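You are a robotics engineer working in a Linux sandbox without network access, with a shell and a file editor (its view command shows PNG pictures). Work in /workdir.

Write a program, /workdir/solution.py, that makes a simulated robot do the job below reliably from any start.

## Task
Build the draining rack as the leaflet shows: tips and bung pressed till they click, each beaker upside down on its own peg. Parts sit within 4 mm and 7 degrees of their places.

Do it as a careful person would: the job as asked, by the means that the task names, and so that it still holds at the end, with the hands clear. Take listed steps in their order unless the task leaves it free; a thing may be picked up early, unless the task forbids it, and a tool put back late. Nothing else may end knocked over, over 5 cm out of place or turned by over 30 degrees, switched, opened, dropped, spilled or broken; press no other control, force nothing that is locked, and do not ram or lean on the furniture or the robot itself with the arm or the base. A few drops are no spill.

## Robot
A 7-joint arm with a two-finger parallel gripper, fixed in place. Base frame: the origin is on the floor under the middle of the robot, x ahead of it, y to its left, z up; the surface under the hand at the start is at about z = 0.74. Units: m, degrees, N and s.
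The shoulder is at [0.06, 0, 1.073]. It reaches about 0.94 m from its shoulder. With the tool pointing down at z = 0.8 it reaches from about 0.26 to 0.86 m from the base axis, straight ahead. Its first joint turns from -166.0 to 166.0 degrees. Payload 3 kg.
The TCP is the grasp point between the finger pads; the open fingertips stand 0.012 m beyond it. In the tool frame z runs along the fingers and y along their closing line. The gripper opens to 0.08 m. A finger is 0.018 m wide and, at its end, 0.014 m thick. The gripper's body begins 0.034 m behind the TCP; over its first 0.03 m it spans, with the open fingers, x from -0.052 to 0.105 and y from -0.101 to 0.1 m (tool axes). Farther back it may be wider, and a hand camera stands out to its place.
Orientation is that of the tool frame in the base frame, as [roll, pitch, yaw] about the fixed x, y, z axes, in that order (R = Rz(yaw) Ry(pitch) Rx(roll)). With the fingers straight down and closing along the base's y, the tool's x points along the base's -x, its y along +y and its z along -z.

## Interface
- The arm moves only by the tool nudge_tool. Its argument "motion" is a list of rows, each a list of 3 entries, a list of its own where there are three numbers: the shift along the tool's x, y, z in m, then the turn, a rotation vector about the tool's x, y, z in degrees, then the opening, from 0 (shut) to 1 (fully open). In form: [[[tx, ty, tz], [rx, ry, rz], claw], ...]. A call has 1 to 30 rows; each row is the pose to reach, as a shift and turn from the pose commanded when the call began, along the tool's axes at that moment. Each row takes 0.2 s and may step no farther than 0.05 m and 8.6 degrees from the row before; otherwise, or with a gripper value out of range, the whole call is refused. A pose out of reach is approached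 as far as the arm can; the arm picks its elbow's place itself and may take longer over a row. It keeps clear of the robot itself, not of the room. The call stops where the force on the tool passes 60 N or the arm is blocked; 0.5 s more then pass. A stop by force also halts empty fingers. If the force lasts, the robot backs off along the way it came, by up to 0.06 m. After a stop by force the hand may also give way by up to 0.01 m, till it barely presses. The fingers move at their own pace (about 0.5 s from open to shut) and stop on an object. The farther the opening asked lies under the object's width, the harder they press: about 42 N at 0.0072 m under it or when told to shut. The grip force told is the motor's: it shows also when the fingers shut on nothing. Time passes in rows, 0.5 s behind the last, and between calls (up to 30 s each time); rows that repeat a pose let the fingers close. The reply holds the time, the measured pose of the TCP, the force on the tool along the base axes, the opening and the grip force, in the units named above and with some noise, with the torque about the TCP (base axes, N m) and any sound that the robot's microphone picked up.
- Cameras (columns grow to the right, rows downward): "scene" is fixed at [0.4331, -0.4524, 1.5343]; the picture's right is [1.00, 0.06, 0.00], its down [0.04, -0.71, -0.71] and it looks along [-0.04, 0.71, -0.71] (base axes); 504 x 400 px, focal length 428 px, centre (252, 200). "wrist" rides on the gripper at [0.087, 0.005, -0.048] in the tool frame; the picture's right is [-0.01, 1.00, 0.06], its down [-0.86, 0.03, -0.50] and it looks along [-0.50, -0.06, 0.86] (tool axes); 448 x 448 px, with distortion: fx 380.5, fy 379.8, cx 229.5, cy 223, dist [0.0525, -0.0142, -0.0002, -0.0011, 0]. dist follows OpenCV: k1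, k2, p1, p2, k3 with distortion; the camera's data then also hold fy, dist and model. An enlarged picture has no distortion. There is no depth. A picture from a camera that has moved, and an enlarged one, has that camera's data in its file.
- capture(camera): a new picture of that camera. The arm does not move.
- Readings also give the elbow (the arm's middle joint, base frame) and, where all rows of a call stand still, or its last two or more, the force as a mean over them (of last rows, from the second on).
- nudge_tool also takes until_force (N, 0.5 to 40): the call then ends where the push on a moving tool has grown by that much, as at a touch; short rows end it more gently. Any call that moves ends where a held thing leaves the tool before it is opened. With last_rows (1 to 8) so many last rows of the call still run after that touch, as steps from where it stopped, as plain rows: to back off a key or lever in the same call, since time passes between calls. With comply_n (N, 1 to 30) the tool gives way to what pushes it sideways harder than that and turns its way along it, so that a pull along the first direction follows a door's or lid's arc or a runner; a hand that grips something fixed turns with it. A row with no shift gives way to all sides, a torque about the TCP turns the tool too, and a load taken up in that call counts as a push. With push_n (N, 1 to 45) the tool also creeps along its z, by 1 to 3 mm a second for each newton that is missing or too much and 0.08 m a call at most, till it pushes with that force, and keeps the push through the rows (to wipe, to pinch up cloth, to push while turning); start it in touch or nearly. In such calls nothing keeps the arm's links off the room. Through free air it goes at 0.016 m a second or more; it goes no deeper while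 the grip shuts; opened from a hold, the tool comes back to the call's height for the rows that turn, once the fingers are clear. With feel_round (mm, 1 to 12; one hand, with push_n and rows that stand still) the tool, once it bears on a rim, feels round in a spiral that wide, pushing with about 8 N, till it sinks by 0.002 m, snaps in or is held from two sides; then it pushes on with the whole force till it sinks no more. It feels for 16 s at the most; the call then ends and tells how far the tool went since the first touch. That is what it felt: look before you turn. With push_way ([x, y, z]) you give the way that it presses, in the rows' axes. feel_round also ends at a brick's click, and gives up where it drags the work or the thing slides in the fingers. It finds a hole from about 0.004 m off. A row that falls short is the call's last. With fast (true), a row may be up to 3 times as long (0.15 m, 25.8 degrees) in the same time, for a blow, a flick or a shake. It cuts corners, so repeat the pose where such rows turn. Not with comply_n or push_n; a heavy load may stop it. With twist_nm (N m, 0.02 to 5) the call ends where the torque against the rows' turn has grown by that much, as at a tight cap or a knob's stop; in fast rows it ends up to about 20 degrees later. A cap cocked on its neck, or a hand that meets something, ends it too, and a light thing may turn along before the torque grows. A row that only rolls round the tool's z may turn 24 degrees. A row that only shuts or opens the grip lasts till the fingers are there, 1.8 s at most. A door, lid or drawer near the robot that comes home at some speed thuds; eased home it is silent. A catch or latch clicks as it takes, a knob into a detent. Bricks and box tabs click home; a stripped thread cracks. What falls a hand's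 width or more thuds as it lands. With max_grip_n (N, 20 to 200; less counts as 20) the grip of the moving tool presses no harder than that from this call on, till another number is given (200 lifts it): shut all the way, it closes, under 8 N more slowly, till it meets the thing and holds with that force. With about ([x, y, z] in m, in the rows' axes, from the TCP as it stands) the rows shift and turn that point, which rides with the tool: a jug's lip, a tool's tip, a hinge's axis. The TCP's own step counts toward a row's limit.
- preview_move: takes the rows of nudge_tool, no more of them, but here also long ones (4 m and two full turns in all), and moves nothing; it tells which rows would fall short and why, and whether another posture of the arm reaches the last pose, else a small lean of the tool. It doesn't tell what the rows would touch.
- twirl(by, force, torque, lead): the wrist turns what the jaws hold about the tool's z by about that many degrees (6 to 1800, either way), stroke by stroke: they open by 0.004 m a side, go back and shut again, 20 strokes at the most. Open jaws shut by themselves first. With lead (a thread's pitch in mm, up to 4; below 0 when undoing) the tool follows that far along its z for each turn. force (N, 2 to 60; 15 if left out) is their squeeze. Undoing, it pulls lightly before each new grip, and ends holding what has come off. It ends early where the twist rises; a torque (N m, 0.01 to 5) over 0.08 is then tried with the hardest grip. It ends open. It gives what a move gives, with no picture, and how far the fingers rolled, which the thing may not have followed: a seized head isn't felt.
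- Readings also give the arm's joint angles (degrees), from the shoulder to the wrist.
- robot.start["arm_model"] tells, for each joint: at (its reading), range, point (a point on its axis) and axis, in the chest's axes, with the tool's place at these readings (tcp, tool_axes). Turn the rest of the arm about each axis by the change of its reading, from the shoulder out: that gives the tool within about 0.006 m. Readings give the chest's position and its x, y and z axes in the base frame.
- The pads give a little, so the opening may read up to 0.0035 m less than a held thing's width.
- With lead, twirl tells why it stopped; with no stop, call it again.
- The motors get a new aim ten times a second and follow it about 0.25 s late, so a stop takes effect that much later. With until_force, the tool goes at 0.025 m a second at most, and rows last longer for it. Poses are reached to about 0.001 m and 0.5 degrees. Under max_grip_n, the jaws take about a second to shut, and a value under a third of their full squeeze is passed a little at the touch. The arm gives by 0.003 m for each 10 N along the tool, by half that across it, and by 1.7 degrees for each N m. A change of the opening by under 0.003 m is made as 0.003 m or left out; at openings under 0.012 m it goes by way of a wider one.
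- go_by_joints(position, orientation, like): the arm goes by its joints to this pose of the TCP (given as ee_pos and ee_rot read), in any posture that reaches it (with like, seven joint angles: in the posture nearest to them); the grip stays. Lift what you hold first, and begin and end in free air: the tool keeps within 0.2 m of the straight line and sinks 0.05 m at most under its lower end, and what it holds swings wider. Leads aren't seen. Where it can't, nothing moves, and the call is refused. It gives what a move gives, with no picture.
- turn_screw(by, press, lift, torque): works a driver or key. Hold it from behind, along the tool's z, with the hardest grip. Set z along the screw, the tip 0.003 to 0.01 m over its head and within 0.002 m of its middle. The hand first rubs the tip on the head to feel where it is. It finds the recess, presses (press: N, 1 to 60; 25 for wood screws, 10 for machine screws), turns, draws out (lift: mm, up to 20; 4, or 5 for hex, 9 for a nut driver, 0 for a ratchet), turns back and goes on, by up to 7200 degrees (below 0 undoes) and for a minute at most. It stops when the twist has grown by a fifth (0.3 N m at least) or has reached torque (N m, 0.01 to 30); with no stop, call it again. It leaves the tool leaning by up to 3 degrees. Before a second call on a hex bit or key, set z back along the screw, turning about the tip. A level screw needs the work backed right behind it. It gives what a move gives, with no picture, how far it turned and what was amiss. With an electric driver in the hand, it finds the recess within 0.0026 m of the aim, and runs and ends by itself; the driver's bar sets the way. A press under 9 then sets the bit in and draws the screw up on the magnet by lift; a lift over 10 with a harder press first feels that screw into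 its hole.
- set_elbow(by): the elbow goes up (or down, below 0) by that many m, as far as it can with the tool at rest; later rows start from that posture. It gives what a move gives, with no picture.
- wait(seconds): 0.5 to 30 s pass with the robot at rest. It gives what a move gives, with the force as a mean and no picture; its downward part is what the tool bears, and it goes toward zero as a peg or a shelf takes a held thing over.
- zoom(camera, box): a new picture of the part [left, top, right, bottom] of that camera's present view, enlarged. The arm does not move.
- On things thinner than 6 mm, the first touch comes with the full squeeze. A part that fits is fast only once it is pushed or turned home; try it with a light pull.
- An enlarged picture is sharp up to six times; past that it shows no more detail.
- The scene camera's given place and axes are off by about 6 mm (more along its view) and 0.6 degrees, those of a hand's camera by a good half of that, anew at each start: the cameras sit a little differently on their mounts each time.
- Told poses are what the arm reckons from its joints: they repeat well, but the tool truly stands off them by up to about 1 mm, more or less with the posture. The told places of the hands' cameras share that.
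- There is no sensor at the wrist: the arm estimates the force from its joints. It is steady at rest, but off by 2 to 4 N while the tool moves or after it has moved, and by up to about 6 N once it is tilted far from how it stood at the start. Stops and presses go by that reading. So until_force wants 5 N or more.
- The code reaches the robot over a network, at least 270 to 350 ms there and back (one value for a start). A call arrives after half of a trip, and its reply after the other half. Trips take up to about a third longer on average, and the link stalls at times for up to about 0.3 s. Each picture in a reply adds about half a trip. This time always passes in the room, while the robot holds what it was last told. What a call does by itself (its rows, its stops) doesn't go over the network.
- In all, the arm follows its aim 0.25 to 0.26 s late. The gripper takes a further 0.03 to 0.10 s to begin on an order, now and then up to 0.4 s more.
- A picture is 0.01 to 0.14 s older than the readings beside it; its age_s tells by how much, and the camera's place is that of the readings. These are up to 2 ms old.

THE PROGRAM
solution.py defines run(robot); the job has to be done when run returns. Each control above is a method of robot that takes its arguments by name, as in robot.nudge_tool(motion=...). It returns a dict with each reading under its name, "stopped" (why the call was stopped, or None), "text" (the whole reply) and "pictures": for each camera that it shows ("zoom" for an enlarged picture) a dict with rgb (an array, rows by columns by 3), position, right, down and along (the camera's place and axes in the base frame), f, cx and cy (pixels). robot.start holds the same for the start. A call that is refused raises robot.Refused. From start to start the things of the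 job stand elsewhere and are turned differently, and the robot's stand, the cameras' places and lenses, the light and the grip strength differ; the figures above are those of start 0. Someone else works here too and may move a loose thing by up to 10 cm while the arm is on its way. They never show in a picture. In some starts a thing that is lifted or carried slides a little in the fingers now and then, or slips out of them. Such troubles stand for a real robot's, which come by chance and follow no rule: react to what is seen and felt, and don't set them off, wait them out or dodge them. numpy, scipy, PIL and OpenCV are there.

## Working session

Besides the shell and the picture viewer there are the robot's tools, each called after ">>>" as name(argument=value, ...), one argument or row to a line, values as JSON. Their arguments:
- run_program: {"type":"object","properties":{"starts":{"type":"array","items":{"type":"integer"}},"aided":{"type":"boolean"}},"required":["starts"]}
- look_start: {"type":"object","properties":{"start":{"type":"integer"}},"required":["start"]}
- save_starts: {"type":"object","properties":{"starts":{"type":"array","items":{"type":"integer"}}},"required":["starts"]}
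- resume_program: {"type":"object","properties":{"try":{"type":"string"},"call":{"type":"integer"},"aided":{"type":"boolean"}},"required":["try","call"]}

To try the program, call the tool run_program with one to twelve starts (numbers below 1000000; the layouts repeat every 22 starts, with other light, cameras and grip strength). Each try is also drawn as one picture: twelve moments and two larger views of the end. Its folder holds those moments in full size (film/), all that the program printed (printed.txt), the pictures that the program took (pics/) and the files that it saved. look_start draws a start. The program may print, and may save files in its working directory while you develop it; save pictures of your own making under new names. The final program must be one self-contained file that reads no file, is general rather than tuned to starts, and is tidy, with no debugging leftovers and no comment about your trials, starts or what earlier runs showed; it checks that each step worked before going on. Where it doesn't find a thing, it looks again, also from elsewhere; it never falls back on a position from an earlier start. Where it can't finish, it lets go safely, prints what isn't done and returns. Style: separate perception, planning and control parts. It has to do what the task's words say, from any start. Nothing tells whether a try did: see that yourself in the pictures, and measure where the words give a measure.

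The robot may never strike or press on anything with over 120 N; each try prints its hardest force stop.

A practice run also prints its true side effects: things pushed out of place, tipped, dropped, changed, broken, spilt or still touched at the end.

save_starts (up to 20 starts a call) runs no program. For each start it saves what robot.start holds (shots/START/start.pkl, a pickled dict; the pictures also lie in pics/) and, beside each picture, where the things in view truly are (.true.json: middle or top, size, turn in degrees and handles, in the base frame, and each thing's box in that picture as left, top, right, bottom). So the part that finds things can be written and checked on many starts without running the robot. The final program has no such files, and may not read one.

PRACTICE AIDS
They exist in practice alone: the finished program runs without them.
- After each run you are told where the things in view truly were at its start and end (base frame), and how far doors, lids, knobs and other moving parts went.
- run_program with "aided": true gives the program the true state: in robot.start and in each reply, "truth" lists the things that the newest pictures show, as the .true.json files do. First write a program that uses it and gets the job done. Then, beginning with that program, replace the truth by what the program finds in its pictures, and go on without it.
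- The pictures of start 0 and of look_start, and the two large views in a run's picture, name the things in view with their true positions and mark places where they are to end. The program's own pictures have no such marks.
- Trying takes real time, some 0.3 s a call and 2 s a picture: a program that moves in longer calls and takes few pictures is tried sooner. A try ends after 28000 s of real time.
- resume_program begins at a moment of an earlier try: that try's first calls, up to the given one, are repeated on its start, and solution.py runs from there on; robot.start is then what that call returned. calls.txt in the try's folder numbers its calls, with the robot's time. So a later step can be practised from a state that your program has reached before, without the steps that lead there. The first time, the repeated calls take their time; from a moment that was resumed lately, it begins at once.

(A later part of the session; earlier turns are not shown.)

```bash
cd /workdir && cat src/10_geometry.py src/20_parts.py src/60_control.py
```

```text
"""Builds the draining rack in the order of the leaflet.

Perception fits surface models of the parts to the edges in wrist-camera pictures. Planning picks
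a grasp that is clear of everything both where a part stands and where it has to go. Control
moves the arm and seats parts by feel. The job at the end ties them together and checks each step.
"""
import itertools
from dataclasses import dataclass, replace
from functools import cached_property

import cv2
import numpy as np
from scipy.optimize import least_squares, linear_sum_assignment
from scipy.spatial import ConvexHull, Delaunay, cKDTree
from scipy.spatial.transform import Rotation

# ======================================================================================
# Geometry
# ======================================================================================

MM = 1e-3
X, Y, Z = np.eye(3)
inverse = np.linalg.inv


def turn(vector):
    """Rotation matrix of a rotation vector in degrees."""
    return cv2.Rodrigues(np.radians(np.asarray(vector, float)))[0]


def turn_vector(rotation):
    return Rotation.from_matrix(rotation).as_rotvec(degrees=True)


def frame(position=(0, 0, 0), rotation=np.eye(3)):
    pose = np.eye(4)
    pose[:3, :3], pose[:3, 3] = rotation, position
    return pose


def apply(pose, points):
    return np.asarray(points) @ pose[:3, :3].T + pose[:3, 3]


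def shifted(pose, offset):
    return frame(offset) @ pose


def turned(pose, vector, pivot=None):
    """The pose turned by a rotation vector about a pivot, by default its own origin."""
    pivot = pose[:3, 3] if pivot is None else pivot
    return frame(pivot, turn(vector)) @ frame(-pivot) @ pose


def unit(vectors):
    return vectors / np.maximum(np.linalg.norm(vectors, axis=-1, keepdims=True), 1e-12)


def heading(vector):
    return np.degrees(np.arctan2(vector[1], vector[0]))


def toward(angle):
    return np.array([np.cos(np.radians(angle)), np.sin(np.radians(angle)), 0.0])


def wrapped(angle, period=360.0):
    return (angle + period / 2) % period - period / 2


def angle_between(a, b):
    return np.degrees(np.arccos(np.clip(unit(a) @ unit(b), -1, 1)))


def gap(a, b):
    """Distance of two points as seen from above."""
    return float(np.hypot(a[0] - b[0], a[1] - b[1]))


def between(a, b, share):
    return frame(a[:3, 3] + share * (b - a)[:3, 3], a[:3, :3] @ turn(share * turn_vector(a[:3, :3].T @ b[:3, :3])))


def difference(a, b):
    """Distance and angle between two poses."""
    return np.linalg.norm((a - b)[:3, 3]), np.linalg.norm(turn_vector(a[:3, :3].T @ b[:3, :3]))


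def gaps(points, point):
    return np.linalg.norm((np.asarray(points) - point)[..., :2], axis=-1)


def hubs(points, known, reach):
    """Further places such that each point is within reach of one of them, or of a known one."""
    left = [point for point in points if all(gap(point, place) > reach for place in known)]
    if not left:
        return []
    options = [(a + b) / 2 for a, b in itertools.combinations_with_replacement(left, 2)]
    place = max(options, key=lambda place: sum(2 - (d / reach) ** 2 for d in gaps(left, place) if d < reach))
    return [place, *hubs(left, [place], reach)]


def grid(centre, reach, step):
    """A level square of points round the centre."""
    x, y = np.meshgrid(*[np.arange(-reach, reach + step / 2, step)] * 2)
    return np.dstack([x, y, 0 * x]) + centre


class Piece:
    """A profile of (radius, height, shows as an edge), in mm, swept round a point or a rectangle."""

    def __init__(self, profile, core=(0, 0), at=(0, 0, 0), rotation=np.eye(3), facets=6):
        profile = np.array(profile, float)
        angles = np.concatenate([np.linspace(q, q + 1, facets + 1) for q in range(4)]) * np.pi / 2
        corners = np.repeat([(1, 1), (-1, 1), (-1, -1), (1, -1)], facets + 1, axis=0) * core
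        rims = corners + profile[:, None, :1] * np.c_[np.cos(angles), np.sin(angles)]
        rims[profile[:, 0] == 0] = 0
        grid = np.dstack([rims, np.repeat(profile[:, 1:2], len(angles), axis=1)])
        middles = (angles + np.append(angles[1:], 2 * np.pi)) / 2
        outward, upward = np.diff(profile[:, :2], axis=0).T[:, :, None]
        normals = np.dstack([upward * np.cos(middles), upward * np.sin(middles), -outward + 0 * middles])
        self.grid = (grid @ rotation.T + at) * MM
        self.normals = unit(normals) @ rotation.T
        self.sharp = profile[:, 2] > 0

    def faces(self):
        here, beside = self.grid, np.roll(self.grid, -1, axis=1)
        quads = np.stack([here[:-1], beside[:-1], beside[1:], here[1:]], axis=2).reshape(-1, 4, 3)
        real = np.linalg.norm(np.cross(quads[:, 2] - quads[:, 0], quads[:, 3] - quads[:, 1]), axis=1) > 1e-9
        return quads[real], self.normals.reshape(-1, 3)[real]

    def edges(self):
        """Rows of start, end, the normals of both neighbouring faces, and whether the edge is sharp."""
        padded = np.concatenate([self.normals[:1], self.normals, self.normals[-1:]])
        sharp = np.broadcast_to(self.sharp[:, None], self.grid.shape[:2])
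        around = np.dstack([self.grid, np.roll(self.grid, -1, axis=1), padded[:-1], padded[1:], sharp])
        along = np.dstack([self.grid[:-1], self.grid[1:], np.roll(self.normals, 1, axis=1), self.normals,
                           0 * sharp[1:]])
        return np.vstack([around.reshape(-1, 13), along.reshape(-1, 13)])


class Shape:
    """The surface of a rigid thing, with sample points on all lines that can show as edges."""

    def __init__(self, pieces, scale=1.0, spacing=1.5):
        quads, self.normals = (np.concatenate(part) for part in zip(*(p.faces() for p in pieces)))
        self.quads = scale * quads
        edges = np.vstack([p.edges() for p in pieces])
        spans = edges[:, 3:6] - edges[:, :3]
        lengths = np.linalg.norm(spans, axis=1)
        marks = np.arange(spacing * MM / 2, lengths.sum(), spacing * MM)
        index = np.searchsorted(np.cumsum(lengths), marks)
        share = (np.cumsum(lengths)[index] - marks) / lengths[index]
        self.points = scale * (edges[index, 3:6] - share[:, None] * spans[index])
        self.tangents = unit(spans[index])
        self.sides = np.stack([edges[index, 6:9], edges[index, 9:12]])
        self.side_heights = (self.sides * self.points).sum(axis=2)
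        self.sharp = edges[index, 12] > 0
        self.low, self.high = self.quads.min(axis=(0, 1)), self.quads.max(axis=(0, 1))
        self.middle, self.radius = (self.low + self.high) / 2, np.linalg.norm(self.high - self.low) / 2
        self.skin, self.skin_normals = self.surface(300)
        self.usual_outline = len(self.outline(np.array([0.1, 0.1, 0.3]))[0])

    @cached_property
    def hull(self):
        return ConvexHull(self.quads.reshape(-1, 3))

    @cached_property
    def corners(self):
        return self.hull.points[self.hull.vertices]

    @cached_property
    def cloud(self):
        """Surface points about a millimetre apart."""
        return np.float32(self.surface(min(int(2 * self.hull.area / MM ** 2), 150000))[0])

    def resting(self, rotation):
        """The pose with this rotation that has the middle over the origin and the lowest point level with it."""
        x, y, _ = rotation @ self.middle
        return frame((-x, -y, -(self.corners @ rotation[2]).min()), rotation)

    def encloses(self, points, margin=0.0):
        """Which of the points lie within the convex hull."""
        return np.all(points @ self.hull.equations[:, :3].T + self.hull.equations[:, 3] < margin, axis=1)

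    def hides(self, eye, points):
        """Which of the points this surface hides from the eye, all in the shape's own frame."""
        corners, rays = self.quads - eye, points - eye
        heights = np.einsum("ij,ij->i", corners[:, 0], self.normals)
        front = heights < 0
        fences = unit(np.cross(np.roll(corners[front], -1, axis=1), corners[front]))
        inside = np.ones((len(points), front.sum()), bool)
        for side in range(4):
            inside &= rays @ fences[:, side].T >= -1e-9
        ray, quad = np.nonzero(inside)
        behind = np.einsum("ij,ij->i", rays[ray], self.normals[front][quad]) - heights[front][quad]
        hidden = np.zeros(len(points), bool)
        hidden[ray[behind < -0.15 * MM]] = True
        return hidden

    def outline(self, eye, most=None):
        """Points and tangents of the edges seen from the eye."""
        left, right = self.sides @ eye > self.side_heights
        index = np.flatnonzero((left != right) | (self.sharp & left))
        if most and len(index) > most:
            index = index[np.arange(most) * len(index) // most]
        index = index[~self.hides(eye, self.points[index])]
        return self.points[index], self.tangents[index]

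    def surface(self, count):
        """Points spread evenly over the surface, with their normals."""
        random = np.random.default_rng(0)
        triangles = np.concatenate([self.quads[:, [0, 1, 2]], self.quads[:, [0, 2, 3]]])
        areas = np.linalg.norm(np.cross(*(triangles[:, k] - triangles[:, 0] for k in (1, 2))), axis=1)
        index = np.searchsorted(np.cumsum(areas), (np.arange(count) + 0.5) / count * areas.sum())
        points = np.einsum("ij,ijk->ik", random.dirichlet(np.ones(3), count), triangles[index])
        return points, np.tile(self.normals, (2, 1))[index]


# ======================================================================================
# The parts, in mm at nominal size, with z up from each part's foot
# ======================================================================================

PEG_SOCKETS = [(x, 46) for x in (-117, -39, 39, 117)]
HOOP_SOCKETS = [(x, y) for x in (-142, -105, -68) for y in (-16, -72)]
PANEL_DISCS = [(x, 62) for x in (-44.4, -14.8, 14.8, 44.4)]
PLATE_TOP, PEG_PIVOT, PEG_PLAY = 16, 24, 3.5
LEAFLET_SLOPE, LEAFLET_FOOT = 60, 5 * MM


def rounded(radius, height, fillet, sharp=0):
    """Profile of a rounded upper corner and the flat top inside it."""
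    return [(radius, height - fillet, 0), (radius - 0.29 * fillet, height - 0.29 * fillet, sharp),
            (radius - fillet + 0.01, height, 0), (0, height, 0)]


def socket(at, outer, top, bore, chamfer, **form):
    profile = [(outer, PLATE_TOP, 0), (outer, top, 1), (bore + chamfer, top, 0), (bore, top - chamfer, 1),
               (bore, PLATE_TOP, 0)]
    return Piece(profile, at=(*at, 0), **form)


def stripe(radius, core, at, facets=1):
    return Piece([(radius, 0, 1), (0, 0, 0)], core, at, facets=facets)


def wire(path, radius):
    """Round rods from corner to corner of a path in the y-z plane."""
    return [Piece([(radius, 0, 0), (radius, np.hypot(y1 - y0, z1 - z0), 0)], at=(0, y0, z0), facets=4,
                  rotation=turn(-X * heading((z1 - z0, y1 - y0))))
            for (y0, z0), (y1, z1) in zip(path, path[1:])]


RACK = [
    Piece([(3, 0, 0), *rounded(3, PLATE_TOP, 3)], core=(157, 87), facets=2),
    *(socket(at, 9.83, 31.8, 4.86, 0.8) for at in PEG_SOCKETS),
    *(socket(at, 7.86, 29.9, 3.54, 1.7) for at in HOOP_SOCKETS),
    socket((-12, -44), 33.3, 29.9, 28.75, 1.8, facets=10),
    socket((78, -44), 4.1, 24, 0.1, 1.5, core=(42.7, 28.7), facets=1),
    socket((143, -44), 10.35, 24.7, 5.33, 0.8),
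    *(stripe(0.94, (149.5, 0), (0, y, 16.35)) for y in (-80.15, -4.5, 2.7, 9.9, 74.8))]
PANEL = [stripe(0.1, (60.7, 34.2), (0, 44.8, 0.05)), *(stripe(8.5, (0, 0), (*at, 0.1), 4) for at in PANEL_DISCS)]
LEAFLET = [stripe(0.1, (210, 148.5), (-126.2, 148.5, 0)), *PANEL]
DISH = [Piece([(0, 0, 0), (1.5, 0, 0), (3, 1.8, 0), (3, 24.1, 1), (0.4, 24.1, 1), (0.4, 3, 0), (0, 3, 0)],
              core=(38.9, 24.9), facets=2)]
BUNG = [Piece([(0, 0, 0), (3.6, 0, 0), (5.1, 1.5, 0), (5.1, 6.3, 0), (8.9, 6.3, 0), (10.44, 7.8, 0),
               (10.44, 22.2, 0), (9.07, 23.65, 1), (0, 23.65, 0)])]
GRATE = [
    Piece([(0, 0, 0), (0.01, 0, 0), (1, 1, 0), *rounded(1, 7.7, 1, 1)], core=(36.6, 22.3), facets=1),
    Piece([(2.5, 7.7, 0), *rounded(2.5, 36, 2.5)], core=(3.3, 10), facets=2),
    *(stripe(1.88, (0, 15.4), (side * (11.67 + 9 * k), 0, 8.35), 2) for side in (1, -1) for k in range(3))]
HOOP = [
    Piece([(0, 78.9, 0), (0.01, 78.9, 0), (1.8, 79.6, 0), (2.5, 81.4, 0), *rounded(2.5, 91.9, 2.5)],
          core=(3.5, 12.5), facets=2),
    *wire([(-28, 0), (-28, 75), (-26.3, 80.6), (-22.6, 83.9), (-18, 85), (18, 85), (22.6, 83.9), (26.3, 80.6),
           (28, 75), (28, 0)], 2.95)]
POT = [Piece([(0, 0, 0), (26, 0, 0), (27.8, 1.8, 0), (27.8, 79.7, 1), (25.9, 79.7, 1), (25.9, 3, 0), (0, 3, 0)],
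             facets=10)]
INSERT = [Piece([(0, 0, 0), (22, 0, 0), (23.8, 2, 0), (23.8, 7.1, 1), (3.8, 7.1, 0), (3.8, 84.8, 0), (5.85, 84.8, 0),
                 (7.85, 86.8, 0), (7.85, 101.2, 0), (5.9, 103.2, 0), (0, 103.2, 0)], facets=8)]
PEG = [Piece([(0, 0, 0), (3, 0, 0), (4.5, 1.5, 0), (4.5, 15.3, 0), (9.47, 15.3, 0), (9.47, 18.7, 0), (6.6, 21, 0),
              (6.6, 90.3, 1), (4.55, 90.3, 0), (4.55, 97.7, 0), (3.4, 99.2, 1), (0, 99.2, 0)])]
TIP = [Piece([(0, 9, 0), (4.9, 9, 0), (4.9, 0, 1), (10.05, 0, 1), *rounded(10.05, 13.6, 1, 1)])]
BEAKER = [Piece([(0, 64.4, 0), (21.7, 64.4, 0), (25.8, 0, 1), (27.75, 0, 1), *rounded(23.7, 67.7, 2, 1)], facets=10)]


@dataclass(frozen=True)
class Hold:
    """Where the TCP goes on a part, the width between the pads, and the turn of their closing line from y.

    In an endwise hold they close along z instead.
    """
    at: tuple
    width: float
    yaw: float = 0
    cost: float = 0
    endwise: bool = False


@dataclass(frozen=True, eq=False)
class Kind:
    """A kind of part: its looks, its seats on the rack, how deep it goes into them, and how it is handled.

    Holds are for the upright part. Falls are its turns about x and y when it has fallen over, pinches are
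    where it can be gripped then, and rights is the tilt from which it stands up by itself.
    """
    name: str
    tint: str
    pieces: list
    seats: list
    depth: float
    holds: list
    falls: list
    pinches: list
    rights: float = 0
    round: bool = True
    squeeze: float = 200
    pressed: bool = False
    clicks: bool = False
    scale: float = 1.0

    @cached_property
    def shape(self):
        return Shape(self.pieces, self.scale)

    @property
    def stands(self):
        return self.rights > 0

    @property
    def small(self):
        return self.shape.radius < 25 * MM

    @property
    def wobbles(self):
        """Pegs have some play in their sockets, and what is on them leans along."""
        return self.seats[0][:2] in PEG_SOCKETS

    @property
    def mm(self):
        return self.scale * MM


PARTS = [
    Kind("dish", "pale", DISH, [(78, -44, 16)], depth=8, round=False, squeeze=25,
         holds=[*(Hold((x, 0, 25), 55.8, 0, abs(x) / 20) for x in (0, 14, 28)),
                *(Hold((40.6, y, 25), 2.6, 90, 2 + abs(y) / 20) for y in (0, -12, 12)),
                *(Hold((x, 26.6, 25), 2.6, 0, 2 + abs(x) / 20) for x in (0, -26, 26))],
         falls=[(0, 90), (90, 0), (0, 180)], rights=40,
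         pinches=[Hold((30, 0, 12), 55.8), Hold((0, 0, 12), 55.8), Hold((40.6, 17, 18), 2.6, 90, 2),
                  Hold((40.6, -17, 18), 2.6, 90, 2)]),
    Kind("bung", "dark", BUNG, [(143, -44, 18)], depth=6.3, pressed=True, clicks=True,
         holds=[Hold((0, 0, 25), 20.9), Hold((0, 0, 28), 20.9, cost=2)],
         falls=[(0, 90), (0, 180)], rights=3,
         pinches=[*(Hold((0, 0, z), 20.9) for z in (12, 16, 20)), Hold((0, 0, 11.8), 23.65, cost=1, endwise=True)]),
    Kind("grate", "teal", GRATE, [(78, -44, 19.8)], depth=21, round=False,
         holds=[Hold((0, 0, 36), 11.6, 90), Hold((0, 0, 37), 25, 0, 1), Hold((0, 7, 38), 11.6, 90, 2),
                Hold((0, 0, 40), 11.6, 90, 2), Hold((4, 0, 40), 25, 0, 3)],
         falls=[(111, 0), (0, 138)], rights=52,
         pinches=[Hold((26, 0, 4), 46.6), Hold((0, 0, 4), 46.6), Hold((0, 4, 28), 11.6, 90)]),
    Kind("hoop", "grey", HOOP, [(x, -44, 16) for x in (-142, -105, -68)], depth=14, round=False, pressed=True,
         holds=[Hold((0, 0, 86), 12, 90), Hold((0, 0, 92), 12, 90, 1), Hold((0, 0, 72), 61.9, 0, 6)],
         falls=[(0, 88), (0, 180)],
         pinches=[*(Hold((0, 0, z), 61.9) for z in (68, 40, 12)), *(Hold((0, 28, z), 5.9, cost=3) for z in (62, 14)),
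                  Hold((0, 0, 85.4), 13, cost=2, endwise=True)]),
    Kind("pot", "grey", POT, [(-12, -44, 16.5)], depth=14, squeeze=25,
         holds=[Hold((0, 0, 72), 55.6), Hold((0, 0, 78), 55.6, cost=1), Hold((5, 0, 74), 55.6, cost=4)],
         falls=[(0, 90), (0, 180)], rights=16, pinches=[Hold((0, 0, z), 55.6) for z in (12, 40, 68)]),
    Kind("insert", "teal", INSERT, [(-12, -44, 20.8)], depth=77,
         holds=[Hold((0, 0, 96), 15.7), Hold((0, 0, 101), 15.7, cost=1)],
         falls=[(0, 99.6)], rights=20,
         pinches=[Hold((0, 0, 94), 15.7), *(Hold((0, 0, z), 7.6, cost=1) for z in (66, 44, 22)),
                  Hold((18, 0, 3.55), 7.1, cost=2, endwise=True)]),
    Kind("peg", "pale", PEG, [(*at, 17.2) for at in PEG_SOCKETS], depth=15.3, pressed=True,
         holds=[Hold((0, 0, 83), 13.2), Hold((0, 0, 90), 13.2, cost=1)],
         falls=[(0, 92.3)], pinches=[*(Hold((0, 0, z), 13.2) for z in (82, 62, 36)), Hold((0, 0, 17), 18.9, cost=3)]),
    Kind("tip", "teal", TIP, [(*at, 108) for at in PEG_SOCKETS], depth=9, pressed=True, clicks=True,
         holds=[Hold((0, 0, 15), 20.1), Hold((0, 0, 17.5), 20.1, cost=1), Hold((3.5, 0, 15), 20.1, cost=2.5),
                Hold((0, 0, 20), 20.1, cost=3), Hold((0, 0, 22), 20.1, cost=7)],
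         falls=[(0, 90), (0, 180)], rights=36,
         pinches=[*(Hold((0, 0, z), 20.1) for z in (4, 9)), Hold((7, 0, 6.8), 13.6, cost=1, endwise=True)]),
    Kind("beaker", "vivid", BEAKER, [(*at, 57.2) for at in PEG_SOCKETS], depth=64.4, squeeze=20,
         holds=[Hold((0, 0, 58), 50), Hold((0, 0, 66), 49, cost=1), Hold((5, 0, 64), 49, cost=4)],
         falls=[(0, 93.5), (0, 180)], rights=16,
         pinches=[Hold((0, 0, 54), 49.5), Hold((0, 0, 33), 52), Hold((0, 0, 12), 54.5),
                  Hold((20, 0, 33.85), 67.7, cost=2, endwise=True)])]
# ======================================================================================
# Control
# ======================================================================================

ROW_TIME, MOST_ROWS = 0.2, 30
LIGHT_PRESS, FIRM_PRESS, HARD_PRESS = 14, 28, 54


class Setback(Exception):
    """A step did not go as planned."""


class Arm:
    """Moves the tool to poses in the base frame, and keeps track of the pose last commanded."""

    def __init__(self, robot, camera):
        self.robot, self.camera, self.reading = robot, camera, robot.start
        self.kinematics = Kinematics(robot.start)
        self.aim, self.opening = self.pose, self.width

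    @property
    def pose(self):
        return tool_pose(self.reading)

    @property
    def width(self):
        return self.reading["grip_width"]

    @property
    def clicked(self):
        return any(sound in self.reading.get("heard", "") for sound in ("snap", "click"))

    def look(self):
        return View(self.robot.capture(camera="wrist")["pictures"]["wrist"], self.camera, self.width)

    def send(self, poses, **options):
        """Runs one row for each pose; tells whether the tool got through them without a stop."""
        for first in range(0, len(poses), MOST_ROWS):
            chunk = poses[first:first + MOST_ROWS]
            steps = [inverse(self.aim) @ pose for pose in chunk]
            claw = float(np.clip(self.opening / FULL_OPENING, 0, 1))
            rows = [[step[:3, 3].tolist(), turn_vector(step[:3, :3]).tolist(), claw] for step in steps]
            self.reading = self.robot.nudge_tool(motion=rows, **options)
            distance, angle = difference(self.pose, chunk[-1])
            on_course = not self.reading["stopped"] and distance < 1.5 * MM and angle < 0.7
            self.aim = chunk[-1] if on_course else self.pose
            if self.reading["stopped"]:
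                return False
        return True

    def follow(self, path, speed=0.22, **options):
        """Goes along the poses, gently at both ends."""
        path = [self.aim, *path]
        spans = [max(distance / speed, angle / 40, 1e-9) for distance, angle in map(difference, path, path[1:])]
        total, ramp = sum(spans), min(0.4, sum(spans))
        times = np.linspace(0, total + ramp, int(np.ceil((total + ramp) / ROW_TIME)) + 1)[1:]
        done = sum(sign * np.maximum(times - begin, 0) ** 2 for sign, begin in ((1, 0), (-1, ramp), (-1, total)))
        places = np.interp(done / (2 * ramp), np.r_[0, np.cumsum(spans)], np.arange(len(path))) * (1 - 1e-9)
        return self.send([between(path[int(place)], path[int(place) + 1], place % 1) for place in places], **options)

    def move(self, *path, **options):
        if not self.follow(path, **options):
            raise Setback(f"the arm was stopped: {self.reading['stopped']}")

    def swing(self, path):
        """Goes by the joints to the end of a path through free air, which also sets the elbow upright."""
        goal, joints = path[-1], self.kinematics.solve(path[-1], 0.0)
        angles = Rotation.from_matrix(goal[:3, :3]).as_euler("xyz", degrees=True)
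        try:
            self.reading = self.robot.go_by_joints(position=goal[:3, 3].tolist(), orientation=angles.tolist(),
                                                   like=joints.tolist())
        except self.robot.Refused:
            self.move(*path)
        self.aim = self.pose if self.reading["stopped"] else goal
        if self.reading["stopped"]:
            raise Setback(f"the arm was stopped: {self.reading['stopped']}")

    def grip(self, opening, **options):
        self.opening = opening
        self.send([self.aim] * 2, **options)

    def feel_for_hole(self):
        """Rubs the held part on the rim under it till it sinks."""
        way = self.aim[:3, :3].T @ -Z
        self.send([self.aim] * 3, push_n=10, push_way=way.tolist(), feel_round=3)
        self.aim = self.pose

    def press(self, force, travel, home=np.inf, at_home=FIRM_PRESS):
        """Bears straight down till the force or the travel is reached; tells whether something clicked.

        After a click, or once the tool has sunk as far as home, it presses no harder than at_home.
        """
        rest, clicked = self.pose, self.clicked
        for _ in range(14):
            felt, moved = np.array(self.reading["force"]), (self.pose - rest)[:3, 3]
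            missing = (min(force, at_home) if clicked or -moved[2] > home else force) - felt[2]
            if missing < 4 or -moved[2] > travel:
                break
            relief = (0.1 * MM * felt - moved) * (1, 1, 0)
            goal = shifted(self.aim, relief - Z * min(0.35 * missing, 6 if felt[2] < 20 else 4) * MM)
            through = self.send([between(self.aim, goal, share) for share in (1 / 3, 2 / 3, 1)])
            clicked |= self.clicked
            if not through:
                break
            self.aim = goal
        self.follow([frame(self.pose[:3, 3], self.aim[:3, :3])], speed=0.05)
        return clicked or self.clicked
```

```bash
cd /workdir && cat src/30_vision.py
```

```text
# ======================================================================================
# Perception: pictures and model fitting
# ======================================================================================

DIRECTIONS = 8


@dataclass(eq=False)
class Thing:
    """Quality is the share of its outline that met edges; sightings count how often all of it was in view."""
    shape: Shape
    pose: np.ndarray
    kind: Kind = None
    quality: float = 0.0
    sightings: float = 0.0
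    hue: float = 0.0

    @property
    def middle(self):
        return apply(self.pose, self.shape.middle)

    @property
    def top(self):
        return apply(self.pose, self.shape.high * Z)

    @property
    def corners(self):
        return apply(self.pose, self.shape.corners)

    @property
    def tilt(self):
        return angle_between(self.pose[:3, 2], Z)

    @property
    def fallen(self):
        return bool(self.tilt > 35)

    @property
    def evidence(self):
        """Compares poses of one thing, in favour of the one that accounts for more edges."""
        return self.quality * np.sqrt(self.sightings)

    def moved(self, motion):
        return replace(self, pose=motion @ self.pose)

    def flipped(self):
        return replace(self, pose=turned(self.pose, 180 * self.pose[:3, 1], self.middle))

    def overlaps(self, other):
        return np.linalg.norm(self.middle - other.middle) < self.shape.radius + other.shape.radius and any(
            a.shape.encloses(apply(inverse(a.pose) @ b.pose, b.shape.skin), 0.5 * MM).mean() > 0.25
            for a, b in ((self, other), (other, self)))


def tool_pose(reading):
    return frame(reading["ee_pos"], Rotation.from_euler("xyz", reading["ee_rot"], degrees=True).as_matrix())


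def camera_pose(picture):
    axes = np.array([picture["right"], picture["down"], picture["along"]]).T
    return frame(picture["position"], Rotation.from_matrix(axes).as_matrix())


def direction_number(angle):
    return np.rint(angle * DIRECTIONS / 180).astype(int) % DIRECTIONS


def tones(rgb):
    """Log brightness and two colour differences, which don't depend on the exposure."""
    mix = np.float32([(1 / 3, 1 / 3, 1 / 3), (0.707, -0.707, 0), (0.408, 0.408, -0.816)])
    return np.log(np.float32(rgb) + 8) @ mix.T


class Camera:
    """What has been learnt about the wrist camera: the error of its mount and its colour cast."""

    def __init__(self, start):
        self.told = inverse(tool_pose(start)) @ camera_pose(start["pictures"]["wrist"])
        self.error = np.eye(4)
        self.cast = np.zeros(2)

    @property
    def in_tool(self):
        return self.told @ self.error

    def learn_cast(self, views):
        self.cast = np.median([np.median(tones(view.rgb[view.clear][::7]), axis=0)[1:] for view in views], axis=0)


class View:
    """One undistorted picture of the wrist camera."""

    def __init__(self, picture, camera, opening):
        self.rgb, self.camera, self.opening = np.asarray(picture["rgb"]), camera, opening
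        self.f, self.centre = picture["f"], np.array([picture["cx"], picture["cy"]]) - 0.5
        self.told, self.size = camera_pose(picture), np.array(self.rgb.shape[1::-1])
        self.explained = np.zeros(self.rgb.shape[:2], np.uint8)
        if "dist" in picture:
            lens, ideal = (np.array([(self.f, 0, self.centre[0]), (0, fy, self.centre[1]), (0, 0, 1)])
                           for fy in (picture["fy"], self.f))
            maps = cv2.initUndistortRectifyMap(lens, np.float64(picture["dist"]), None, ideal, self.size, cv2.CV_32FC1)
            self.rgb = cv2.remap(self.rgb, *maps, cv2.INTER_CUBIC, borderMode=cv2.BORDER_REPLICATE)

    @property
    def pose(self):
        return self.told @ self.camera.error

    @property
    def tool(self):
        return self.told @ inverse(self.camera.told)

    def pixels(self, local):
        return self.centre + self.f * local[..., :2] / np.maximum(local[..., 2:], 1e-3)

    def project(self, points):
        return self.pixels(apply(inverse(self.pose), points))

    def sample(self, layer, pixels):
        columns, rows = np.moveaxis(np.clip(np.rint(pixels), 0, self.size - 1).astype(int), -1, 0)
        return layer[rows, columns]

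    @cached_property
    def clear(self):
        """Which pixels are away from the border and not covered by the fingers."""
        mask = np.zeros(self.rgb.shape[:2], np.uint8)
        mask[6:-6, 6:-6] = 1
        for side, (low, high) in itertools.product((1, -1), [((-10.5, -1, -14), (10.5, 16, 13.5)),
                                                             ((-12, 5, -14), (12, 20, -6)),
                                                             ((-13, 6, -34), (13, 28, -14))]):
            corners = (np.array(list(itertools.product(*zip(low, high)))) * MM + Y * self.opening / 2) * (1, side, 1)
            pixels = self.pixels(apply(inverse(self.camera.in_tool), corners))
            cv2.fillConvexPoly(mask, cv2.convexHull(np.int32(pixels)), 0)
        return mask > 0

    def without(self, held):
        """Masks what the fingers hold, given in the tool frame; returns the view."""
        mask = np.uint8(self.clear)
        for quad in self.project(apply(self.tool @ held.pose, held.shape.quads)):
            cv2.fillConvexPoly(mask, np.int32(quad.clip(-9999, 9999)), 0)
        self.clear = cv2.erode(mask, np.ones((3, 3))) > 0
        return self

    def explain(self, things):
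        """Marks the edges of the things that are known, with one bit for each direction."""
        layers = np.zeros((*self.clear.shape, DIRECTIONS), np.uint8)
        for thing in things:
            others = [other for other in things if other is not thing]
            _, pixels, normals, _ = outline(thing.shape, self, inverse(self.pose) @ thing.pose, others)
            columns, rows = np.rint(pixels).astype(int).T
            for slack in -12, 0, 12:
                layers[rows, columns, direction_number(heading(normals.T) + slack)] = 1
        self.explained = np.packbits(cv2.dilate(layers, np.ones((3, 3))), axis=2, bitorder="little")[:, :, 0]

    def shows(self, pixels):
        return self.sample(self.clear, pixels)

    def colours(self):
        """Tones with the picture's own brightness and the camera's cast taken out."""
        colours = tones(cv2.GaussianBlur(self.rgb, (0, 0), 1.0))
        return colours - np.float32([np.median(colours[::4, ::4, 0]), *self.camera.cast])

    @cached_property
    def tints(self):
        light, red, yellow = cv2.split(self.colours())
        strength, hue = cv2.cartToPolar(red, yellow, angleInDegrees=True)
        return {"pale": (strength < 0.12) & (light > -0.3), "grey": strength < 0.17,
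                "dark": (strength < 0.17) & (light < -0.3), "vivid": strength > 0.11,
                "teal": (strength > 0.14) & (hue > 175) & (hue < 232)}

    @cached_property
    def slopes(self):
        """Gradients of brightness and colour along both picture axes, in 1/64 of the picture's grain."""
        logs = np.log(np.float32(self.rgb) + 40)
        red, green, blue = cv2.split(cv2.GaussianBlur(logs, (0, 0), 1.2))
        layers = cv2.merge([cv2.GaussianBlur(logs.mean(axis=2), (0, 0), 0.9),
                            1.5 * (red - green), 1.5 * (blue - (red + green) / 2)])
        slopes = [cv2.Scharr(layers, cv2.CV_32F, *order, scale=1 / 32) for order in ((1, 0), (0, 1))]
        grain = max(np.median(np.linalg.norm(slopes[0][::3, ::3], axis=2)), 0.002)
        return [np.int16(slope * (64 / grain)) for slope in slopes]

    def edge_peaks(self, pixels, normals, reach):
        """Along each normal: where edges cross it, how distinct they are (0 to 1) and how strong."""
        offsets = np.arange(-np.ceil(reach) - 1, np.ceil(reach) + 2)
        spots = np.float32(pixels[:, None] + offsets[:, None] * normals[:, None])
        right, down = (cv2.remap(slope, spots, None, cv2.INTER_LINEAR) / np.float32(64) for slope in self.slopes)
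        nx, ny = np.float32(normals.T[:, :, None, None])
        across = ((right * nx + down * ny) ** 2).sum(axis=2)
        aligned = (across / ((right ** 2 + down ** 2).sum(axis=2) + 1e-9))[:, 1:-1]
        strength = np.sqrt(across)
        before, here, after = strength[:, :-2], strength[:, 1:-1], strength[:, 2:]
        peak = (here > before) & (here >= after)
        places = offsets[1:-1] + peak * 0.5 * (before - after) / np.minimum(before - 2 * here + after, -1e-6)
        return places, peak * here ** 3 / (here ** 3 + 2.5 ** 3) * aligned ** 3, here

    def edge_near(self, pixels, normals, width):
        places, distinct, _ = self.edge_peaks(pixels, normals, 4)
        return (distinct * np.exp(-0.5 * (places / width) ** 2)).max(axis=1)

    def edge_maps(self, tint=None):
        """One layer for each direction, high near unexplained edges of that direction that border on the tint."""
        right, down = (np.float32(slope) / 64 for slope in self.slopes)
        xx, xy, yy = (np.einsum("ijk,ijk->ij", a, b) for a, b in ((right, right), (right, down), (down, down)))
        block = np.ones((3, 3), np.uint8)
        allowed = self.clear * (cv2.dilate(np.uint8(self.tints[tint]), block, iterations=2) if tint else np.uint8(1))
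        layers = []
        for number in range(DIRECTIONS):
            c, s, _ = np.float32(toward(180 * number / DIRECTIONS))
            across = c * c * xx + 2 * c * s * xy + s * s * yy
            distinct = across / (across + 4 ** 2) * (across / (xx + yy + 1e-6)) ** 2 * allowed
            distinct[self.explained >> number & 1 > 0] *= 0.3
            layers.append(cv2.blur(cv2.dilate(distinct, block), (3, 3)) - 0.7 * cv2.blur(distinct, (25, 25)))
        return np.int8(100 * np.stack(layers))


def hidden_by(things, eye, points):
    """Which of the points are hidden from the eye behind one of the things."""
    hidden = np.zeros(len(points), bool)
    rays = unit(points - eye)
    for thing in things:
        to_middle = thing.middle - eye
        near = ~hidden & (to_middle @ to_middle - (rays @ to_middle) ** 2 < thing.shape.radius ** 2)
        if near.any():
            to_thing = inverse(thing.pose)
            hidden[near] = thing.shape.hides(apply(to_thing, eye), apply(to_thing, points[near]))
    return hidden


def outline(shape, view, to_camera, others=()):
    """The shape's visible edge points, with their pixels, edge normals and pixels per mm."""
    points, tangents = shape.outline(inverse(to_camera)[:3, 3])
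    local = apply(to_camera, points)
    pixels = view.pixels(local)
    normals = unit(view.pixels(apply(to_camera, points + 1e-4 * tangents)) - pixels)[:, ::-1] * (1, -1)
    seen = view.shows(pixels)
    seen[seen] = ~hidden_by(others, view.pose[:3, 3], apply(view.pose, local[seen]))
    return points[seen], pixels[seen], normals[seen], view.f * MM / local[seen, 2]


def fit(shape, views, to_camera, spread, reaches, others=(), start=None):
    """Pulls a shape's outline onto the edges in the views, looking less far (mm) in each round.

    to_camera(x, view) places the shape for the parameters x, which are expected within spread of
    zero. Returns them, the share of the outline that lies on edges, and the number of its points.
    """
    spread = np.float64(spread)
    x = np.zeros(len(spread)) if start is None else start
    for reach in reaches:
        tracks = []
        for view in views:
            points, pixels, normals, scale = outline(shape, view, to_camera(x, view), others)
            if len(points) >= 5:
                moved = [view.pixels(apply(to_camera(x + step, view), points)) for step in np.diag(spread * 1e-3)]
                slopes = ((np.array(moved) - pixels) * normals).sum(axis=2).T * 1e3
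                tracks.append((slopes, scale, *view.edge_peaks(pixels, normals, max(reach * scale.max(), 3))))
        if not tracks:
            return x, 0.0, 0
        move = np.zeros(len(x))
        for blur in reach * np.array([0.5, 0.5, 0.4, 0.3, 0.25, 0.2]):
            matrix, vector, found = np.eye(len(x)), -x / spread, []
            for slopes, scale, places, distinct, strength in tracks:
                width = np.maximum(blur * scale, 0.8)
                near = distinct * np.exp(-0.5 * ((places - (slopes @ move)[:, None]) / width[:, None]) ** 2)
                pull = near * np.sqrt(strength)
                aims = (pull * places).sum(axis=1) / (pull.sum(axis=1) + 1e-12)
                found.append(near.max(axis=1))
                weights = found[-1] / (found[-1] + 0.3) / (2 * width) ** 2
                matrix = matrix + slopes.T @ (weights[:, None] * slopes)
                vector = vector + slopes.T @ (weights * aims)
            move = np.linalg.solve(matrix, vector)
        x = x + move * spread
    found = np.concatenate(found)
    return x, found.mean(), len(found)


def views_of(thing, views):
    """Those views in whose field the thing may lie."""
    def in_field(view):
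        local = apply(inverse(view.pose), thing.middle)
        margin = view.f * thing.shape.radius / max(local[2], 0.02)
        return np.all(np.abs(view.pixels(local) - view.size / 2) < view.size / 2 + margin)
    return [view for view in views if in_field(view)]


def refined(thing, views, others=(), spread=(4, 4, 3, 1, 1, 4), reaches=(5, 2.5, 1.2), axes=None):
    """The thing at the nearby pose that fits the views best; spread is in mm along and degrees about the axes."""
    axes = frame(thing.middle) if axes is None else axes

    def pose(x):
        return axes @ frame(x[:3] * MM, turn(x[3:])) @ inverse(axes) @ thing.pose
    x, quality, count = fit(thing.shape, views_of(thing, views), lambda x, view: inverse(view.pose) @ pose(x),
                            spread, reaches, [other for other in others if other is not thing])
    return replace(thing, pose=pose(x), quality=quality, sightings=count / thing.shape.usual_outline)


def own_edges(thing, views, others=()):
    """The share of the outline that lies on edges.

    Rare directions count more; lines that run on past the thing, or that belong to known things, count less.
    """
    total = weight = 0.0
    for view in views_of(thing, views):
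        _, pixels, normals, _ = outline(thing.shape, view, inverse(view.pose) @ thing.pose, others)
        if len(pixels) >= 5:
            tangents = normals[:, ::-1] * (1, -1)
            past = tangents * (np.ptp(pixels @ tangents.T, axis=0)[:, None] + 6)
            runs_on = np.maximum(*(view.edge_near(pixels + side * past, normals, 2.5) for side in (1, -1)))
            known = view.sample(view.explained, pixels) >> direction_number(heading(normals.T)) & 1
            usual = normals.T @ normals / len(normals) + 0.1 * np.eye(2)
            rarity = np.einsum("ij,jk,ik->i", normals, inverse(usual), normals) ** 2
            total += rarity @ (view.edge_near(pixels, normals, 0.8) * (1 - 0.7 * runs_on) * (1 - known))
            weight += rarity @ (1 - 0.6 * known)
    return total / max(weight, 1)


def surface_pixels(thing, view, others=()):
    """Pixels at which the view shows the thing's surface."""
    eye = view.pose[:3, 3]
    points, normals = apply(thing.pose, thing.shape.skin), thing.shape.skin_normals @ thing.pose[:3, :3].T
    points = points[np.einsum("ij,ij->i", unit(eye - points), normals) > 0.3]
    pixels = view.project(points[~hidden_by([thing, *others], eye, points)])
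    return pixels[view.shows(pixels)]


def tinted_share(thing, views, others=()):
    hits = [view.sample(view.tints[thing.kind.tint], surface_pixels(thing, view, others))
            for view in views_of(thing, views)]
    return sum(map(np.sum, hits)) / max(sum(map(len, hits)), 1)


def mean_hue(thing, views, others=()):
    colours = [view.sample(view.colours(), surface_pixels(thing, view, others)) for view in views_of(thing, views)]
    return heading(np.median(np.concatenate(colours)[:, 1:], axis=0))


def shows_hole(part, height, views, others=()):
    """Above zero if the middle of the round part's end at this height is clearly darker than the ring round it."""
    total, outward = 0.0, part.pose[:3, 2] * np.sign(height - part.shape.middle[2])
    circle = np.array([toward(angle) for angle in range(0, 360, 30)]) * part.shape.high[0]
    points = apply(part.pose, np.vstack([0.15 * circle, 0.75 * circle]) + Z * height)
    for view in views:
        eye, pixels = view.pose[:3, 3], view.project(points)
        if view.shows(pixels).all() and not hidden_by(others, eye, points).any():
            middle, ring = tones(view.sample(view.rgb, pixels))[:, 0].reshape(2, -1).mean(axis=1)
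            total += (ring - middle - 0.15) * max(unit(eye - part.middle) @ outward - 0.1, 0)
    return total


def candidates(shape, tint, views, spots, rests, count, tile=0.08):
    """Tries each rest pose on each spot; returns the poses whose outlines meet the most edges."""
    maps = [view.edge_maps(tint) for view in views]
    busy, seen = np.zeros((2, len(spots)))
    for view, layers in zip(views, maps):
        pixels = view.project(spots + np.mean([apply(rest, shape.middle) for rest in rests], axis=0))
        window = int(2 * shape.radius * view.f / (view.pose[2, 3] - spots[0, 2])) + 1
        edges = cv2.boxFilter(np.float32(layers.max(axis=0) > 45), -1, (window, window), normalize=False)
        busy += view.shows(pixels) & (view.sample(edges, pixels) > 2 * window)
        seen += view.shows(pixels)
    spots = spots[busy > 0.6 * seen]
    _, tiles = np.unique(spots[:, :2] // tile, axis=0, return_inverse=True)
    best, choice = np.zeros(len(spots)), np.zeros(len(spots), int)
    for members in (np.flatnonzero(tiles == k) for k in np.unique(tiles)):
        centre = spots[members].mean(axis=0)
        column = np.concatenate([spots[members[::7]], spots[members[::7]] + shape.high * Z])
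        shares = np.array([view.shows(view.project(column)).mean() for view in views])
        chosen = [k for k in np.argsort(-shares)[:4] if shares[k] > 0.2]
        for number, rest in enumerate(rests):
            total, weight = np.zeros((2, len(members)))
            for view, layers in ((views[k], maps[k]) for k in chosen):
                to_camera = inverse(view.pose) @ shifted(rest, centre)
                points, tangents = shape.outline(inverse(to_camera)[:3, 3], 48)
                local = apply(to_camera, points)
                along = view.pixels(apply(to_camera, points + 1e-4 * tangents)) - view.pixels(local)
                layer = direction_number(heading(along.T) + 90)
                lens = np.array([(view.f, 0, view.centre[0] + 0.5), (0, view.f, view.centre[1] + 0.5), Z])
                offsets = lens @ ((spots[members] - centre) @ view.pose[:3, :3]).T
                u, v, depth = np.float32(lens @ local.T)[:, :, None] + np.float32(offsets)[:, None]
                columns, rows = (np.int32(np.clip(a / depth, 0, n - 1)) for a, n in zip((u, v), view.size.tolist()))
                shown = view.clear[rows, columns]
                total += (layers[layer[:, None], rows, columns] * shown).sum(axis=0) / 100 / (len(points) + 1)
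                weight += shown.sum(axis=0) / (len(points) + 1)
            score = total / (weight + 0.5)
            better = score > best[members]
            best[members[better]], choice[members[better]] = score[better], number
    poses = []
    while len(poses) < count and best.max(initial=0) > 0.15:
        k = best.argmax()
        poses.append(shifted(rests[choice[k]], spots[k]))
        best[np.linalg.norm(spots - spots[k], axis=1) < 10 * MM] = 0
    return poses


def spot_rack(view, level):
    """The rack's pose and scale from the pattern of its dark holes, with the holes that were seen."""
    eye, way = view.pose[:3, 3], view.pose[:3, 2]
    plane = grid(eye + way * (level + 30 * MM - eye[2]) / way[2], 0.35, MM)
    pixels = np.float32(view.project(plane))
    light = cv2.GaussianBlur(cv2.remap(tones(view.rgb)[:, :, 0], pixels, None, cv2.INTER_LINEAR), (0, 0), 0.7)
    ring = np.uint8(np.abs(np.linalg.norm(grid(np.zeros(3), 7, 1), axis=2) - 6.7) < 0.5)
    depth = cv2.GaussianBlur(cv2.erode(light, ring) - light, (0, 0), 1.0) * view.shows(pixels)
    peaks = (depth == cv2.dilate(depth, np.ones((13, 13)))) & (depth > 0.17)
    darkest = np.argsort(-depth[peaks])[:40]
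    blobs, pixels, depth = (layer[peaks][darkest] for layer in (plane @ (1, 1j, 0), pixels, depth))
    holes = np.array([(*at, 31) for at in PEG_SOCKETS] + [(*at, 29) for at in HOOP_SOCKETS] + [(143, -44, 24)]) * MM
    pattern = holes @ (1, 1j, 0)
    best, result = 0, None
    for a, b in ((0, 3), (1, 3), (5, 2), (9, 1), (9, 0), (4, 1)):
        similarities = (blobs[None] - blobs[:, None]) / (pattern[b] - pattern[a])
        for i, j in np.argwhere(np.abs(np.abs(similarities) - 1) < 0.15):
            misses = np.abs((blobs[i] + similarities[i, j] * (pattern - pattern[a]))[:, None] - blobs)
            met = misses.min(axis=1) < 4 * MM
            score = depth[misses.argmin(axis=1)[met]].sum()
            if met.sum() >= 7 and score > best:
                origin = blobs[i] - similarities[i, j] * pattern[a]
                pose = frame((origin.real, origin.imag, level), turn(Z * np.angle(similarities[i, j], deg=True)))
                best, result = score, (pose, holes[met], pixels[misses.argmin(axis=1)[met]])
    return result


def calibrate(camera, views, level):
    """Finds the rack, the size of the kit and the camera's mounting error together; None if it can't."""
    sightings = [(view, *found) for view in views if (found := spot_rack(view, level))]
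    if len(sightings) < 2:
        return None

    def rack_pose(x):
        return sightings[0][1] @ frame(x[:3] * MM, turn(Z * x[3]))

    def error(x):
        return frame(x[5:8] * MM, turn(x[8:]))

    def to_camera(x, view):
        return inverse(view.told @ error(x)) @ rack_pose(x) @ np.diag([1 + x[4]] * 3 + [1])

    def misses(x):
        return np.concatenate([x / spread] + [(view.pixels(apply(to_camera(x, view), holes)) - pixels).ravel()
                                              for view, _, holes, pixels in sightings])
    spread = np.array([20, 20, 20, 3, 0.06, 4, 4, 4, 0.4, 0.4, 0.4])
    x = least_squares(misses, np.zeros(11), loss="soft_l1", x_scale=spread).x
    x, quality, _ = fit(Shape(RACK, spacing=2.5), views, to_camera, spread, (4, 2.5, 1.5, 1.2), start=x)
    if quality < 0.45:
        return None
    camera.error = error(x)
    return Thing(Shape(RACK, 1 + x[4], 2.5), rack_pose(x)), 1 + x[4]
```

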